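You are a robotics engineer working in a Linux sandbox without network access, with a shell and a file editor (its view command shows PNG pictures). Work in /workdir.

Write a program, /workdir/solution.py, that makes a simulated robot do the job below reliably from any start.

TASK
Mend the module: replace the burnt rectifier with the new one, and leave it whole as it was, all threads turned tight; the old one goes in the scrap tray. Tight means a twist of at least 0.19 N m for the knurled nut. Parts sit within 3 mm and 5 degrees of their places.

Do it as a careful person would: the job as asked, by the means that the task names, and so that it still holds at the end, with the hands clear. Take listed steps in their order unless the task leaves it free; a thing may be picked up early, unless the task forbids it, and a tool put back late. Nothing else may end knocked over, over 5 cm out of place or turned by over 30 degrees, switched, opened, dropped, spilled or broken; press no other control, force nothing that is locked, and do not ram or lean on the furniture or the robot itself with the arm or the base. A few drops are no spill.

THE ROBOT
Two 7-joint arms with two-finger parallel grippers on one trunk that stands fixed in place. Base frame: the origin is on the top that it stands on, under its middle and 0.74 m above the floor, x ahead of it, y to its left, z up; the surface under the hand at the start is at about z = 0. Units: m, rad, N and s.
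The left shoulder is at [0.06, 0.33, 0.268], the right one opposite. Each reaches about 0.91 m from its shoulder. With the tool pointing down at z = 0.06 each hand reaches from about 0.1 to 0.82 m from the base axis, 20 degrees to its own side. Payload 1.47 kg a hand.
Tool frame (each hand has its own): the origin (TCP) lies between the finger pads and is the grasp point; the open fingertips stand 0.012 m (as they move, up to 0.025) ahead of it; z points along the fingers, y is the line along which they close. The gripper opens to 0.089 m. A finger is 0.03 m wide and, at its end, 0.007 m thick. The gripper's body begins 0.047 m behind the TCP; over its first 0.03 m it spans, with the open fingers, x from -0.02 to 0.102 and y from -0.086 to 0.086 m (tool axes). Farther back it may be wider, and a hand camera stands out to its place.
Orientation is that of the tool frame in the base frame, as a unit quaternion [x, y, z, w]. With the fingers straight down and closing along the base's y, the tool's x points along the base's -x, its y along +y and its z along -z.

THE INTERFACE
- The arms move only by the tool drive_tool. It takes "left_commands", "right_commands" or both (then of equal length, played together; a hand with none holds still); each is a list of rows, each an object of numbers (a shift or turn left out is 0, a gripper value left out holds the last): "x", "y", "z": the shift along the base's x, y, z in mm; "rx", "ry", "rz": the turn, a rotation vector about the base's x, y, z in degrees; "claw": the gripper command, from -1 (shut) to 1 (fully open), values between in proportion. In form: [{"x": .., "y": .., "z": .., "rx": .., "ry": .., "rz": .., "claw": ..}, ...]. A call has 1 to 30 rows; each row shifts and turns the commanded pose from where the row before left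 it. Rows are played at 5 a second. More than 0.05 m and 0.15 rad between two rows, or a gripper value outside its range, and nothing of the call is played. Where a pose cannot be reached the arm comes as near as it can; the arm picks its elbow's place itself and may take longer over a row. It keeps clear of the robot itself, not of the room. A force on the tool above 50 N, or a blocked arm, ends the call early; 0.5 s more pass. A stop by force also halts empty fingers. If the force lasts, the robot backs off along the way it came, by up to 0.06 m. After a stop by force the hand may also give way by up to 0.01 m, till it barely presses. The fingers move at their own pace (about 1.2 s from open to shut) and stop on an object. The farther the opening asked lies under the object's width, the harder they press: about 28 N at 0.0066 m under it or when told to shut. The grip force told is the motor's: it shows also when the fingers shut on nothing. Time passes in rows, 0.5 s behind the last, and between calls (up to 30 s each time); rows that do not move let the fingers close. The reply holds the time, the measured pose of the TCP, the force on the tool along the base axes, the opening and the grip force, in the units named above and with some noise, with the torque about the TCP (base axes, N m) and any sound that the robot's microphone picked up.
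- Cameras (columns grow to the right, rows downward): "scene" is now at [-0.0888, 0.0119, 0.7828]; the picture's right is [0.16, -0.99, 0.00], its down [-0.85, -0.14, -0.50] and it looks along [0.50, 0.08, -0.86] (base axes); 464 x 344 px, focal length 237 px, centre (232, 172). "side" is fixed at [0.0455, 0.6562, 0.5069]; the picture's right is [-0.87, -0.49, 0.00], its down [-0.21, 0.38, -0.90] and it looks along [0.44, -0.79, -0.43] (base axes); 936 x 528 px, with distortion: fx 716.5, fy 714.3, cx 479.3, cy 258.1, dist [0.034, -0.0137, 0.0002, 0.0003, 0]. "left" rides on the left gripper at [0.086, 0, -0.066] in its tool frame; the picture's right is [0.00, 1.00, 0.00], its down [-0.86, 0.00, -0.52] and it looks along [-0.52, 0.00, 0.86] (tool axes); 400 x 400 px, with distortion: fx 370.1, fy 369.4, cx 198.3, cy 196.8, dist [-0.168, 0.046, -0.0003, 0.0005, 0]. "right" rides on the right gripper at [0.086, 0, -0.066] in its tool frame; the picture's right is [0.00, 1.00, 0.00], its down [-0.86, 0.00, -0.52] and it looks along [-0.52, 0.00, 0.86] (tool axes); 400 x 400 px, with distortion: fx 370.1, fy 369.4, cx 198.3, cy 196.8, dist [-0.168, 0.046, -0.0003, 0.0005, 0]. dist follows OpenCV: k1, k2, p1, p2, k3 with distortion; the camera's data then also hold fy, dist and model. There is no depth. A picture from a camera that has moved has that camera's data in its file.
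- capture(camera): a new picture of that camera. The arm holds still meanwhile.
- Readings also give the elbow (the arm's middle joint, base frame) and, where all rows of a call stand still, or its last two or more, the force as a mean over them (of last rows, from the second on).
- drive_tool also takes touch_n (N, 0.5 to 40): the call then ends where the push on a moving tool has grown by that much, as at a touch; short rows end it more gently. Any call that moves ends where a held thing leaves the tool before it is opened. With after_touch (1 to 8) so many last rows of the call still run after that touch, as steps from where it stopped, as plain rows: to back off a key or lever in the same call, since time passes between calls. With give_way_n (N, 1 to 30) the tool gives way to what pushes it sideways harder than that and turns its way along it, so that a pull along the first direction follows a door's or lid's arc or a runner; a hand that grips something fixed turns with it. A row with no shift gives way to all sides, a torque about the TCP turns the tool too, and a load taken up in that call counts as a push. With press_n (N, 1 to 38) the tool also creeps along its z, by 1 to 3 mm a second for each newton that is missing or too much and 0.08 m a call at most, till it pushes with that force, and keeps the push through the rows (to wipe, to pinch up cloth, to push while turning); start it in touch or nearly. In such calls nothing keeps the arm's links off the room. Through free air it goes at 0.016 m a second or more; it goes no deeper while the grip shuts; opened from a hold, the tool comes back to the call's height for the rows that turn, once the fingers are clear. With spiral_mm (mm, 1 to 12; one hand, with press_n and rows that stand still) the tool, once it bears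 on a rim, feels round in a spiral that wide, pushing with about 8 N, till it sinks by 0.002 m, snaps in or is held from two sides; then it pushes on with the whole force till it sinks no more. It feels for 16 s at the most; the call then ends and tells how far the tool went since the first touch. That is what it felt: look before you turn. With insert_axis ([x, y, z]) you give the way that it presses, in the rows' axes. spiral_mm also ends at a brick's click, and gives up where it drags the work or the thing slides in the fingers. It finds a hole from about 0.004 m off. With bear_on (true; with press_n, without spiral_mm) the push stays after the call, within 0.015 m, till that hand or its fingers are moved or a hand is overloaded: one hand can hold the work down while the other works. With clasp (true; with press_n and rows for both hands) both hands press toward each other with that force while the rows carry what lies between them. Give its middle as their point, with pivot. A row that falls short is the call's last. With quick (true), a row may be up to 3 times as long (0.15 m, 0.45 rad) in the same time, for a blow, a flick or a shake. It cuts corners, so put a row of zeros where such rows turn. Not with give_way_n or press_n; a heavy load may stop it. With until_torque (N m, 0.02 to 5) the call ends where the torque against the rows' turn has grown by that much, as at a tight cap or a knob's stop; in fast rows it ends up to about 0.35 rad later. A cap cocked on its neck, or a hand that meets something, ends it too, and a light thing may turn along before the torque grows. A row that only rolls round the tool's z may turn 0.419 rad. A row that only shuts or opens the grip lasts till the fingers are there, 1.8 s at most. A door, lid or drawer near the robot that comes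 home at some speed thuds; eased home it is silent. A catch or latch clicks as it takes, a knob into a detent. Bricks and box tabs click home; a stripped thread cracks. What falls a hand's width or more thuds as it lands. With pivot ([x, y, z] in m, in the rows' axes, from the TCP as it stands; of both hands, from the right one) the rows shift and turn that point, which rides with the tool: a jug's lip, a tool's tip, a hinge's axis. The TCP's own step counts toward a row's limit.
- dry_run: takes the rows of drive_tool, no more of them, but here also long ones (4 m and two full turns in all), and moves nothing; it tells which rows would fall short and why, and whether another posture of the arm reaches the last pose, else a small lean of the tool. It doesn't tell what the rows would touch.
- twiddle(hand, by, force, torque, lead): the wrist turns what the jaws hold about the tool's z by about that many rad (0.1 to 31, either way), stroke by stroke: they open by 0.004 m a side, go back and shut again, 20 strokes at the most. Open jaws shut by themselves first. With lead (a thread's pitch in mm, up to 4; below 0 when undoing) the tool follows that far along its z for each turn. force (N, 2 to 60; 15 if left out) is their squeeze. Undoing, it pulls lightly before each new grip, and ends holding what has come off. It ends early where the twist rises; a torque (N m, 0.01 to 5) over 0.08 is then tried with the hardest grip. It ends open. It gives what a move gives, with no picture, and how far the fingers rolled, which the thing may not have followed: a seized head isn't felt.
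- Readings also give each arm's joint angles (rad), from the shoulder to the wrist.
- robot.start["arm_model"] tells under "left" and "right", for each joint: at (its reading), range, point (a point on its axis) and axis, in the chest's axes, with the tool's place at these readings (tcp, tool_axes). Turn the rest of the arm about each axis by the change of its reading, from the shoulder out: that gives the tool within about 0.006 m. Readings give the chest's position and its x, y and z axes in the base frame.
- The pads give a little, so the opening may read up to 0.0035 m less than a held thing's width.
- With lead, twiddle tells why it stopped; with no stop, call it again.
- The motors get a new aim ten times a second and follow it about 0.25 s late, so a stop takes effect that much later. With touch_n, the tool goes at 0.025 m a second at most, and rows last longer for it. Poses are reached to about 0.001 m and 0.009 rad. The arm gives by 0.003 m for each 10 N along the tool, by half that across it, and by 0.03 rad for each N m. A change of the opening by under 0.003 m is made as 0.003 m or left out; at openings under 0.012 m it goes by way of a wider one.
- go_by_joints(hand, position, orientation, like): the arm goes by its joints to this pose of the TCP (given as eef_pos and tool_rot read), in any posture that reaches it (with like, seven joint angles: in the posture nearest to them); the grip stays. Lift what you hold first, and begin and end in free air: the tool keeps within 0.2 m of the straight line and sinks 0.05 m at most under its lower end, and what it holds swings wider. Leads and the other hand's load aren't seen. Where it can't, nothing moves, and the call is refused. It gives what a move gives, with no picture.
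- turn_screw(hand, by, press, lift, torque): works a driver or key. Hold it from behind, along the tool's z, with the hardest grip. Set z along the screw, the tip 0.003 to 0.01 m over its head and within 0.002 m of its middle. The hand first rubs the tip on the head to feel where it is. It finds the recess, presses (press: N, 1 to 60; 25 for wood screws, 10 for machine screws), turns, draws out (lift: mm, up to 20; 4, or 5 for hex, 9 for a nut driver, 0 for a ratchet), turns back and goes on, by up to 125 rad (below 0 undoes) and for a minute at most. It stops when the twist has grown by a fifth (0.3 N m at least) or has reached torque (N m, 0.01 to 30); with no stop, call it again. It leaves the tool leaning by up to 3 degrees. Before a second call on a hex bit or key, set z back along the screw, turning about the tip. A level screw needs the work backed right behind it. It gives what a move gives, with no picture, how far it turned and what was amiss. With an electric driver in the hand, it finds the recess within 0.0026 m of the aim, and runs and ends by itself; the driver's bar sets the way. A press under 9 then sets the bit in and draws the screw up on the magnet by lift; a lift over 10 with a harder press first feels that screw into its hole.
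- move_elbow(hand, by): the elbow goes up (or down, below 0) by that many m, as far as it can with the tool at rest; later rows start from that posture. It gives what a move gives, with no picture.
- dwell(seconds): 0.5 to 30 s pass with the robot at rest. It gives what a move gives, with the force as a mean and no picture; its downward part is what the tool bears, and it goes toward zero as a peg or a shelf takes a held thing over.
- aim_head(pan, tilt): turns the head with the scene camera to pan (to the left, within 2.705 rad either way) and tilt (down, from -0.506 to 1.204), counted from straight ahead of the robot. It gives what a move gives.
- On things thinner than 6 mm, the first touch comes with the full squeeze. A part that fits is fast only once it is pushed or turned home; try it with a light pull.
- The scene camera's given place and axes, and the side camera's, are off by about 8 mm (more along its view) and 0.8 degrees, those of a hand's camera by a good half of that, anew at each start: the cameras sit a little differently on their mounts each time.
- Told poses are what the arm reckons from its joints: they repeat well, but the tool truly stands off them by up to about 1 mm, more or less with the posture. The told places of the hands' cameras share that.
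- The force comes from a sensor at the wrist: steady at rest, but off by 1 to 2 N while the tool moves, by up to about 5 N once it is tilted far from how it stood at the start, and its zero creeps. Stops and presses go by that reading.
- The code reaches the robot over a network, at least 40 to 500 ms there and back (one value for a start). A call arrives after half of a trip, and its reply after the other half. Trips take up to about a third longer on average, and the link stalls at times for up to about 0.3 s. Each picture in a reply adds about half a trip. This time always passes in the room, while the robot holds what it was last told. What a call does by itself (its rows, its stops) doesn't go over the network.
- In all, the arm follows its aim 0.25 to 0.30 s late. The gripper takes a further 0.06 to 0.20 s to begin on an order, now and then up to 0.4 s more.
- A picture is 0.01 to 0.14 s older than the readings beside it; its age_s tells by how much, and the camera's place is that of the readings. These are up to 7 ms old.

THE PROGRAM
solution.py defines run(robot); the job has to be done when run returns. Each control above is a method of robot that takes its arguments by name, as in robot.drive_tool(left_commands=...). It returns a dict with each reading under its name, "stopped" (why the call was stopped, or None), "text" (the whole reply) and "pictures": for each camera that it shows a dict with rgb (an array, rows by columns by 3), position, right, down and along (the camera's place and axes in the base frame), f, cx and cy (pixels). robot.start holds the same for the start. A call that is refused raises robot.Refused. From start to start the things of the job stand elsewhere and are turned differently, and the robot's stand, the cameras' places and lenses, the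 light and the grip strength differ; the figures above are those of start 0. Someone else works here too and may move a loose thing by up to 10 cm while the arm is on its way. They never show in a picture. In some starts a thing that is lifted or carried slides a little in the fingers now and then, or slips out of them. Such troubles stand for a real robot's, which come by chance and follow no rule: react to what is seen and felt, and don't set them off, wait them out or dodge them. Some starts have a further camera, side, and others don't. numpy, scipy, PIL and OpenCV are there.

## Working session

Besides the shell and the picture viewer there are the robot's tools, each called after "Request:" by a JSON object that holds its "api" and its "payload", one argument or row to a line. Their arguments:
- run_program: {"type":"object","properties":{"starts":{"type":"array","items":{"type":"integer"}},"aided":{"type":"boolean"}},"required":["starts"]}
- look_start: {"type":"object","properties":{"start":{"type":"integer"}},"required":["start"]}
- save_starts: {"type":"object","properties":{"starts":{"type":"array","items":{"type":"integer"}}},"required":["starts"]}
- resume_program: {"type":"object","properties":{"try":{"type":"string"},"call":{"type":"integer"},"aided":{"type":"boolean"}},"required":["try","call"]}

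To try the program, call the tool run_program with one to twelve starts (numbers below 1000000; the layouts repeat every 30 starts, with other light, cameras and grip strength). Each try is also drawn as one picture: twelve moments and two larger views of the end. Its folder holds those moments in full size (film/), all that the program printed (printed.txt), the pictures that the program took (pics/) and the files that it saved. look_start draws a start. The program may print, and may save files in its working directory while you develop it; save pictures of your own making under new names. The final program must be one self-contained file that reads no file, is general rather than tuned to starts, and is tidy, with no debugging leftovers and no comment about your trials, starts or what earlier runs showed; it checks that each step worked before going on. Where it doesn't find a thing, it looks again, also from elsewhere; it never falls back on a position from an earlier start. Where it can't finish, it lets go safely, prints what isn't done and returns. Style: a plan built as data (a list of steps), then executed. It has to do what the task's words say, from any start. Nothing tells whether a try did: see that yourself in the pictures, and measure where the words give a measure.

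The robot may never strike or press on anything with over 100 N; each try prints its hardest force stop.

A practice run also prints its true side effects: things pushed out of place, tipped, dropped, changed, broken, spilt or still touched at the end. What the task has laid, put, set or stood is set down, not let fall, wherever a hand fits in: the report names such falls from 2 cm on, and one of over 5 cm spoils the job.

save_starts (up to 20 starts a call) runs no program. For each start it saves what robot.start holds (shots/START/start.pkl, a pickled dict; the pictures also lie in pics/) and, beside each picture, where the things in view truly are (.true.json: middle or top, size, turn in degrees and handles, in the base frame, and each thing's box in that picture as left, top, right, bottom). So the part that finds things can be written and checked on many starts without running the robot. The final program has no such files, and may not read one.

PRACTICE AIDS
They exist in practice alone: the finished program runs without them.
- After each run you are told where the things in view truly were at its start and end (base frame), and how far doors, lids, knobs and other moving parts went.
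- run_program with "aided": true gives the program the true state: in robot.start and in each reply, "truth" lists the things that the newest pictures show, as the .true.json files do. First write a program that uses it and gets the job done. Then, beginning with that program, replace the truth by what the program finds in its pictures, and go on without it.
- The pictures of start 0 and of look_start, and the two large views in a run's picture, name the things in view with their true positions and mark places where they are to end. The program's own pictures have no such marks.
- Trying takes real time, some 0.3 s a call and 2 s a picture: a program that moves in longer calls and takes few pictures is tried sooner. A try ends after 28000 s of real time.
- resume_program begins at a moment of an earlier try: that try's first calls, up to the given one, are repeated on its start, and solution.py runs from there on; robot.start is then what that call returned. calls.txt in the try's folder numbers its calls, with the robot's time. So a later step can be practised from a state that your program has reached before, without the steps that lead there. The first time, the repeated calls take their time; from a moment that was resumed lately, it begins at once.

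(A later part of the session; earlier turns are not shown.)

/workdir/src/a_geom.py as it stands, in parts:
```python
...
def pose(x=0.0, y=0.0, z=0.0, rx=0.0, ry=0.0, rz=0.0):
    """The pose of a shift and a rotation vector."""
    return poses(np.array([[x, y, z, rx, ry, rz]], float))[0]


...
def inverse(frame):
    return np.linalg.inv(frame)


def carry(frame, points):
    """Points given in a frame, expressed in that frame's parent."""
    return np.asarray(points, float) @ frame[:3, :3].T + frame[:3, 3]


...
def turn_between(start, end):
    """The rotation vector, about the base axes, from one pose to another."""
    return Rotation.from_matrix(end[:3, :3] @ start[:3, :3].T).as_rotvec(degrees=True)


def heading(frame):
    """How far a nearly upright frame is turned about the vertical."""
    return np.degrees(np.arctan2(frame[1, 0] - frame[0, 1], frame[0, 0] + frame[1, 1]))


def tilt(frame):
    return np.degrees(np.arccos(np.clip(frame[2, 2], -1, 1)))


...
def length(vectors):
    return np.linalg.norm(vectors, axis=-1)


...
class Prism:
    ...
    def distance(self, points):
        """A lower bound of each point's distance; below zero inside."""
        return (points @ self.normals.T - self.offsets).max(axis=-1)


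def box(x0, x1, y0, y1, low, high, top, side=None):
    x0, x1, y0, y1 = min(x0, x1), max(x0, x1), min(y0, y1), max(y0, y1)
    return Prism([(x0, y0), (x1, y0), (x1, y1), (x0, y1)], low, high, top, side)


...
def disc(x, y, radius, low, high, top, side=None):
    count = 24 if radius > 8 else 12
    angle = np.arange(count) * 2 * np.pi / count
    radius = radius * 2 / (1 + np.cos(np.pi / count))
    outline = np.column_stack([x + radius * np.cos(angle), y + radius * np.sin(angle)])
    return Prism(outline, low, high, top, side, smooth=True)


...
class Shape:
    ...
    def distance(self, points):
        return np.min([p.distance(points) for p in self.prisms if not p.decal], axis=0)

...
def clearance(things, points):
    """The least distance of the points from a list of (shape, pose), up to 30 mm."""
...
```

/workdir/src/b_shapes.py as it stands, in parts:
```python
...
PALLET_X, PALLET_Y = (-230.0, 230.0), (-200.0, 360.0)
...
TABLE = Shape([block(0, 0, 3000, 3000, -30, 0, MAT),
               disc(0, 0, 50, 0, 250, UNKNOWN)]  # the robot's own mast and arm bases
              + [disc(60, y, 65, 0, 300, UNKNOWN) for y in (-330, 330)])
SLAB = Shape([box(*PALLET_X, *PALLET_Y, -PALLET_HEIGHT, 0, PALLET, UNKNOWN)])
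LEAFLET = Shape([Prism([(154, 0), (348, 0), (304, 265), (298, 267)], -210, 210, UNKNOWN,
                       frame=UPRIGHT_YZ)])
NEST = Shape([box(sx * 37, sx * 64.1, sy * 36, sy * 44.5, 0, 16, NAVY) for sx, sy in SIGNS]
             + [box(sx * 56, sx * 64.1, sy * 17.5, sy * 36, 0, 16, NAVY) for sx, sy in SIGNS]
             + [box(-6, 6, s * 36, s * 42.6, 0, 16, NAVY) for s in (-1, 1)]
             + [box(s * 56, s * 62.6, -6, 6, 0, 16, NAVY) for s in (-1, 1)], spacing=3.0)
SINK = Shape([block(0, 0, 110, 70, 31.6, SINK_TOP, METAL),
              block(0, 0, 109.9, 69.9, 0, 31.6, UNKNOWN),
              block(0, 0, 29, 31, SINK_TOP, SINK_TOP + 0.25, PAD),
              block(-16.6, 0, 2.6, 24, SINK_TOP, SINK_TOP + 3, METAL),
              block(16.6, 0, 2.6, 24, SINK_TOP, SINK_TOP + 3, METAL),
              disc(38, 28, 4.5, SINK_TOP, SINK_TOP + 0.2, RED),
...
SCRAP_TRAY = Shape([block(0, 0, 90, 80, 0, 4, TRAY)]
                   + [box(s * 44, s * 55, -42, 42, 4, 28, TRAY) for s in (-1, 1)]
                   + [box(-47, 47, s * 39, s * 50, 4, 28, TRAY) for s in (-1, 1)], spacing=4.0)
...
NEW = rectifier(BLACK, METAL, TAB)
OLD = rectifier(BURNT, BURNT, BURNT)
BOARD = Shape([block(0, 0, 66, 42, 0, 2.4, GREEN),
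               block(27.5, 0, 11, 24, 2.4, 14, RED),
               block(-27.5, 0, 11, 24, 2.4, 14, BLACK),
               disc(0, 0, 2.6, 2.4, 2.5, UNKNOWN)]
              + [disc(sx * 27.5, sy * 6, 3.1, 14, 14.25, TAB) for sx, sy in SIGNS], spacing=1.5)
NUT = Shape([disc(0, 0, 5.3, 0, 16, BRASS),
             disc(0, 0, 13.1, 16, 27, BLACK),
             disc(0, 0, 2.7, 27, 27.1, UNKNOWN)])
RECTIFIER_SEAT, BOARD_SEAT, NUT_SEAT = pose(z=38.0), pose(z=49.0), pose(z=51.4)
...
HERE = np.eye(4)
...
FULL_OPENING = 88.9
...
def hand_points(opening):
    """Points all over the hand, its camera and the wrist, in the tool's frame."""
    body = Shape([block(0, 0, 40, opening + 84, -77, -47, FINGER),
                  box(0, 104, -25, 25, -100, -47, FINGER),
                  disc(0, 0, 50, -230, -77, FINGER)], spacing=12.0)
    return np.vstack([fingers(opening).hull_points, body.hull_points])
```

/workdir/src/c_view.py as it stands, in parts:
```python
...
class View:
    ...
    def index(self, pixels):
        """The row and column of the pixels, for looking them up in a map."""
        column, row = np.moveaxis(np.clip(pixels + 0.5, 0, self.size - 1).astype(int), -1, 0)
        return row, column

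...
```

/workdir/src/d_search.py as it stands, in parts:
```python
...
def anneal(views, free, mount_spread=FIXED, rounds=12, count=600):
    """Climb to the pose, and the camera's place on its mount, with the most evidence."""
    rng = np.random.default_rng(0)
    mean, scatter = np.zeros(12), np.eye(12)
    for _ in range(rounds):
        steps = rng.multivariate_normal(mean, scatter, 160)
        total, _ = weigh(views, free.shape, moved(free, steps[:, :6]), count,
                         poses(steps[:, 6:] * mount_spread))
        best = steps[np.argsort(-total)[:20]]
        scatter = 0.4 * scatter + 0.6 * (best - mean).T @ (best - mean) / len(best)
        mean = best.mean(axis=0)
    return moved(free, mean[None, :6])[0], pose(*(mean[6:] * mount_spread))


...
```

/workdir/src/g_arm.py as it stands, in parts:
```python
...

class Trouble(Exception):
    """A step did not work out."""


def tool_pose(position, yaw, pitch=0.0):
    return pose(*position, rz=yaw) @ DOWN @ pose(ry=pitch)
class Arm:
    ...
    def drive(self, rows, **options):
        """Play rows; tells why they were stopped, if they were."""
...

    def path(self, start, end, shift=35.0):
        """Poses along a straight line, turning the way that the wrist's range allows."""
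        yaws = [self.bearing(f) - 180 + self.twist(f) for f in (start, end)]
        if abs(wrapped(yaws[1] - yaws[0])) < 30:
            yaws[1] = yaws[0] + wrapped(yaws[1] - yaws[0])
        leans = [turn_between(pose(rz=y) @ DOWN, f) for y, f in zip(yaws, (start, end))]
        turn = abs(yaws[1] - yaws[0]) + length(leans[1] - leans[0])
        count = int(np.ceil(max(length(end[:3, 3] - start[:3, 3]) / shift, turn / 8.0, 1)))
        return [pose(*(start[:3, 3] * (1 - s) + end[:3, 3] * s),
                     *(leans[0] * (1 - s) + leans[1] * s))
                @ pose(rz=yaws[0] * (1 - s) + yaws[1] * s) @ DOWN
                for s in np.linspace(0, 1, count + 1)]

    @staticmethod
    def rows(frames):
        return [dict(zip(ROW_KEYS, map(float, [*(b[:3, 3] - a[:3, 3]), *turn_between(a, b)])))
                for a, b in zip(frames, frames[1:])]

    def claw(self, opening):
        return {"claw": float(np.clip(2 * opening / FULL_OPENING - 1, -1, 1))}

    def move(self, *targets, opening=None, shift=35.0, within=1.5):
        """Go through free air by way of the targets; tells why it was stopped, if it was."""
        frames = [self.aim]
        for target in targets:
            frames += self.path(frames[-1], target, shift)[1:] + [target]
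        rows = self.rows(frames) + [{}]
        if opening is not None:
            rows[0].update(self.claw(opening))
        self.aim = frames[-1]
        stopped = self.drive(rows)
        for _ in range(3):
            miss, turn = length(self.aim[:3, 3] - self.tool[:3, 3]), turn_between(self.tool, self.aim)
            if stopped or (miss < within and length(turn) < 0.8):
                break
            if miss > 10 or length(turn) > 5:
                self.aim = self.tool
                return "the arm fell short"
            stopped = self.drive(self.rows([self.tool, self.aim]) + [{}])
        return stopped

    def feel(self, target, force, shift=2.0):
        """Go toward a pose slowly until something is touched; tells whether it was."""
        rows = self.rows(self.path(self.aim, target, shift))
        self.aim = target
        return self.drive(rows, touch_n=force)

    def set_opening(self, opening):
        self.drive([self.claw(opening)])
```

View /workdir/view/a.png

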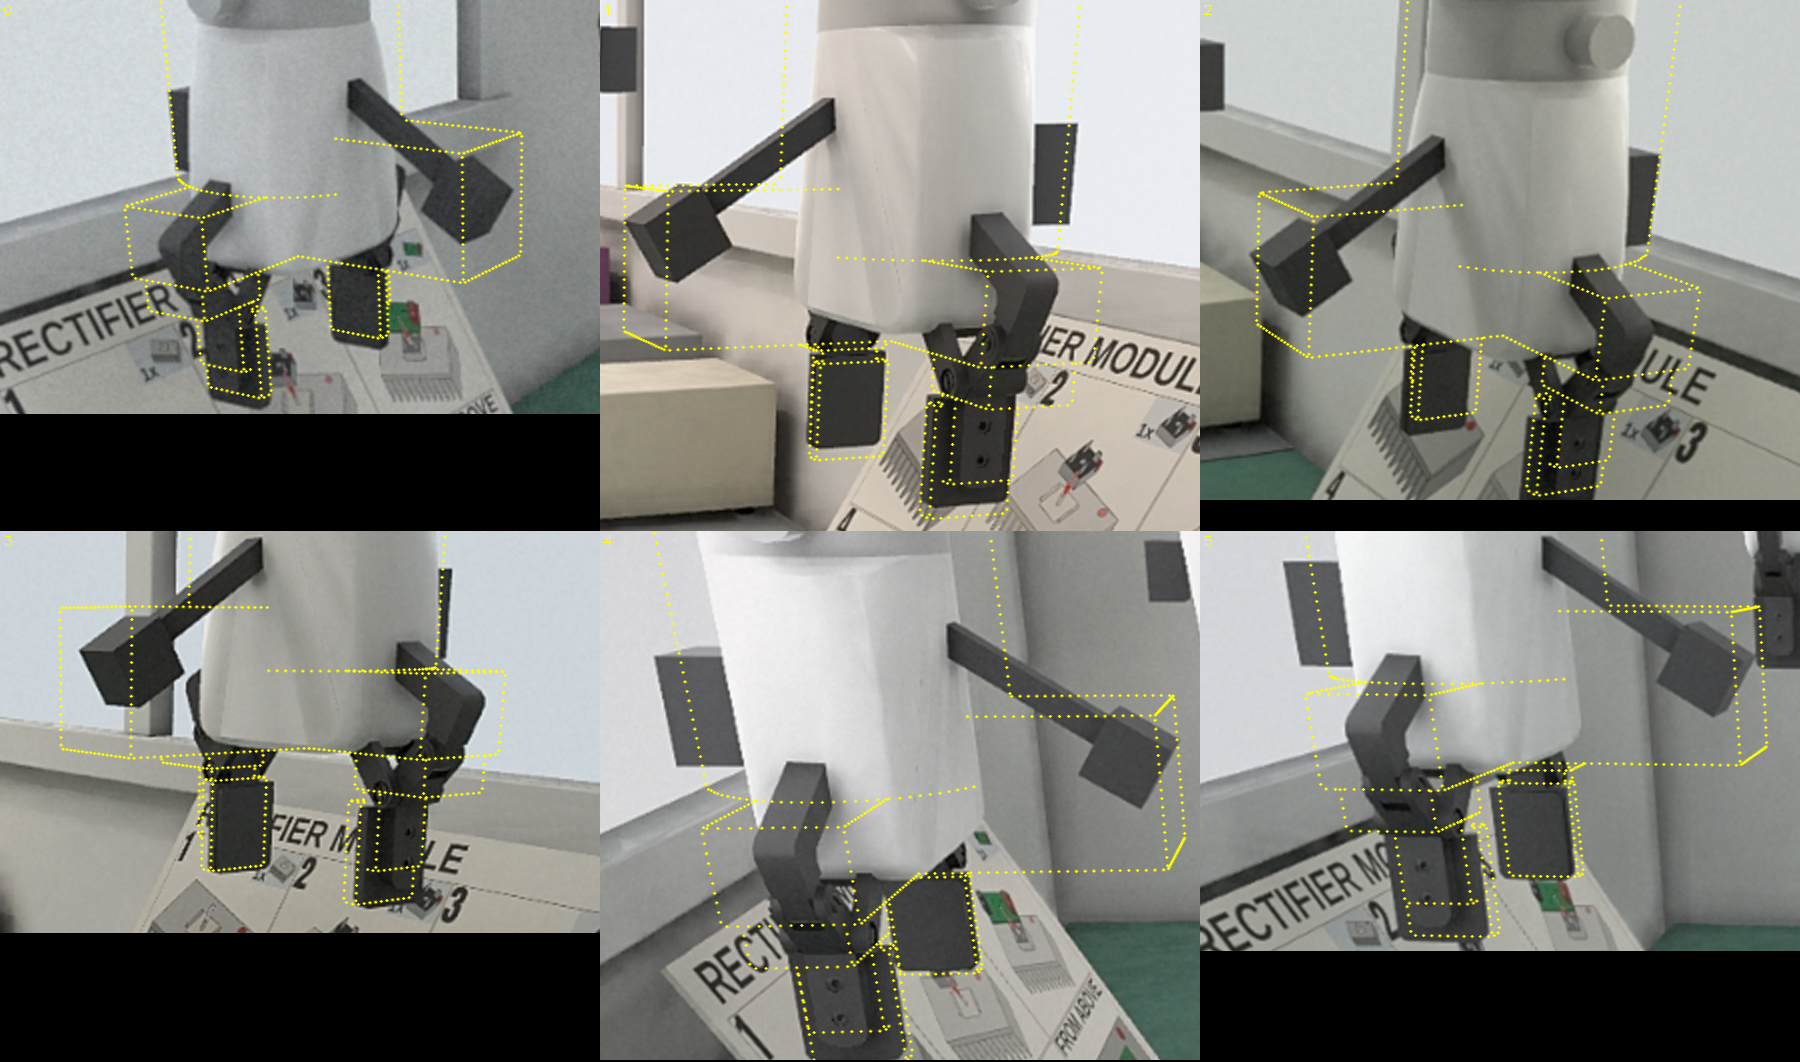

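```bash
cd /workdir && python3 - <<'E'
s=open('src/b_shapes.py').read()
s=s.replace("""                  box(0, 104, -25, 25, -100, -47, FINGER),
                  disc(0, 0, 50, -230, -77, FINGER)], spacing=12.0)""","""                  box(40, 104, -17, 17, -100, -58, FINGER),
                  box(-60, 0, -17, 17, -130, -85, FINGER),
                  disc(0, 0, 50, -230, -77, FINGER)], spacing=12.0)""")
open('src/b_shapes.py','w').write(s)
s=open('src/d_search.py').read()
s=s.replace("""        best = steps[np.argsort(-total)[:20]]""","""        best = steps[np.argsort(10 * length(steps) ** 2 - total)[:20]]""")
open('src/d_search.py','w').write(s)
E
cat > src/f_parts.py <<'E'
# --------------------------------------------------- the parts and the bench

NUT_NAME, BOARD_NAME, TRAY_NAME = "knurled nut", "link board", "scrap tray"
OLD_NAME, NEW_NAME = "burnt rectifier", "new rectifier"

# Where the fingers take a part: the height and the width of the faces they close on, how
# far the tips reach past that height, and the turns of the hand that fit those faces.
Pinch = namedtuple("Pinch", "height width depth yaws")
# rests: the ways a part can lie on a flat top, upright first. twins: turns about its own
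# axis after which it looks nearly the same. seat: its place on the heat sink.
Part = namedtuple("Part", "shape rests twins pinch seat")

BLOCK_RESTS = [HERE, pose(rx=90), pose(rx=-90), pose(ry=90), pose(ry=-90), pose(rx=180)]
BLOCK_PINCH = Pinch(5.5, 28.6, 3.0, range(0, 360, 90))
PARTS = {
    NUT_NAME: Part(NUT, [HERE, pose(rx=64), pose(rx=180)], (),
                   Pinch(21.5, 26.2, 5.0, range(0, 360, 15)), NUT_SEAT),
    BOARD_NAME: Part(BOARD, [HERE, pose(rx=180)], (180,),
                     Pinch(8.0, 66.0, 4.5, (90, 270)), BOARD_SEAT),
    OLD_NAME: Part(OLD, BLOCK_RESTS, (), BLOCK_PINCH, RECTIFIER_SEAT),
    NEW_NAME: Part(NEW, BLOCK_RESTS, (90, 180, 270), BLOCK_PINCH, RECTIFIER_SEAT),
    TRAY_NAME: Part(SCRAP_TRAY, [HERE], (), None, None),
}
NUT_PITCH, NUT_TRAVEL = 0.8, 5.5  # the thread's lead, and how far it draws the nut down


class Trouble(Exception):
    """Something did not go as it should."""


class Bench:
    """What is known of where the things are."""

    def __init__(self, station):
        self.station = self.sink = station
        self.where = {}

    def things(self, *without):
        """The (shape, pose) of all that is known to stand on the bench."""
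        fixed = [(TABLE, HERE), (SLAB, self.station), (LEAFLET, self.station),
                 (NEST, self.station), (SINK, self.sink)]
        loose = [(PARTS[name].shape, frame) for name, frame in self.where.items()]
        left_out = [PARTS[w].shape if w in PARTS else w for w in without]
        return [thing for thing in fixed + loose if thing[0] not in left_out]

    def seat(self, name):
        return self.sink @ PARTS[name].seat

    def middle(self, name):
        return carry(self.where[name], PARTS[name].shape.centre)

    def height_on_stud(self, name):
        """How far a part on the stud is above its seat; None if it is elsewhere."""
        off = inverse(self.seat(name)) @ self.where[name]
        on_stud = length(off[:2, 3]) < 2.5 and tilt(off) < 8
        return off[2, 3] if on_stud else None

    def is_fitted(self, name):
        height = self.height_on_stud(name)
        if name == NUT_NAME:
            return height is not None and height < NUT_TRAVEL + 2.5
        turn = heading(inverse(self.sink) @ self.where[name])
        return height is not None and height < 1.5 and abs(turn) < 4.5

    def is_in_tray(self, name):
        x, y, z = carry(inverse(self.where[TRAY_NAME]), self.middle(name))
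        return abs(x) < 36 and abs(y) < 31 and z < 24

    def is_aside(self, name):
        """Does the part stand upright, off the module and with room around it?"""
        frame = self.where[name]
        room = clearance(self.things(name, TABLE, SLAB), carry(frame, PARTS[name].shape.corners))
        return tilt(frame) < 5 and room > 12

    def free_places(self, name, count=3):
        """Free places on the pallet for a part: near the module and in easy reach."""
        margin = PARTS[name].shape.radius + 25
        local = np.array([(x, y, 0.0) for x in np.arange(PALLET_X[0] + margin, PALLET_X[1] - margin, 10)
                          for y in np.arange(PALLET_Y[0] + margin, 60, 10)])
        places = carry(self.station, local)
        cost = length(local) + np.maximum(260 - length(places[:, :2]), 0)
        for shape, frame in self.things(name, TABLE, SLAB):
            near = carry(inverse(frame), places + [0, 0, 12])
            cost[shape.distance(near) < margin + 10] = np.inf
        chosen = []
        while len(chosen) < count and np.isfinite(cost.min()):
            chosen.append(places[cost.argmin()])
            cost[length(places - chosen[-1]) < 60] = np.inf
        return chosen


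E
python3 - <<'E'
s=open('/workdir/src/g_arm.py').read()
s=s.replace('''class Trouble(Exception):
    """A step did not work out."""


''','')
s=s.replace("def path(self, start, end, shift=35.0):","def path(self, start, end, shift=35.0, turn=8.0):")
s=s.replace("""        turn = abs(yaws[1] - yaws[0]) + length(leans[1] - leans[0])
        count = int(np.ceil(max(length(end[:3, 3] - start[:3, 3]) / shift, turn / 8.0, 1)))""","""        angle = abs(yaws[1] - yaws[0]) + length(leans[1] - leans[0])
        count = int(np.ceil(max(length(end[:3, 3] - start[:3, 3]) / shift, angle / turn, 1)))""")
a=s.index("    def claw(self")
s=s[:a]+'''    @staticmethod
    def claw(opening):
        return {"claw": float(np.clip(2 * opening / FULL_OPENING - 1, -1, 1))}

    def reaches(self, *targets):
        """Could the arm go from where it is through all the targets?"""
        frames = [self.aim]
        for target in targets:
            frames += self.path(frames[-1], target, 400, 75)[1:]
        reply = self.robot.dry_run(**{self.hand + "_commands": self.rows(frames)})
        return "every row is in reach" in reply["text"]

    def move(self, *targets, opening=None, shift=35.0, within=1.5):
        """Go through free air by way of the targets."""
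        frames = [self.aim]
        for target in targets:
            if length(target[:3, 3] - frames[-1][:3, 3]) + length(turn_between(frames[-1], target)) > 0.01:
                frames += self.path(frames[-1], target, shift)[1:] + [target] * 2
        rows = self.rows(frames) or [{}]
        if opening is not None:
            rows[0].update(self.claw(opening))
        self.aim = frames[-1]
        stopped = self.drive(rows)
        for _ in range(3):
            miss, turn = length(self.aim[:3, 3] - self.tool[:3, 3]), turn_between(self.tool, self.aim)
            if stopped or (miss < within and length(turn) < 0.8):
                break
            if miss > 12 or length(turn) > 5:
                self.aim = self.tool
                raise Trouble("the arm fell short")
            stopped = self.drive(self.rows([self.tool, self.aim]) + [{}])
        if stopped:
            raise Trouble(f"the arm stopped: {stopped}")

    def feel(self, target, force, shift=1.5):
        """Go slowly toward a pose; tells whether something was touched on the way."""
        rows = self.rows(self.path(self.aim, target, shift, 1.0))
        self.aim = target
        return bool(self.drive(rows, touch_n=force))

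    def set_opening(self, opening):
        self.drive([self.claw(opening)])


'''
open('/workdir/src/g_arm.py','w').write(s)
E
```

```text
(no output)
```

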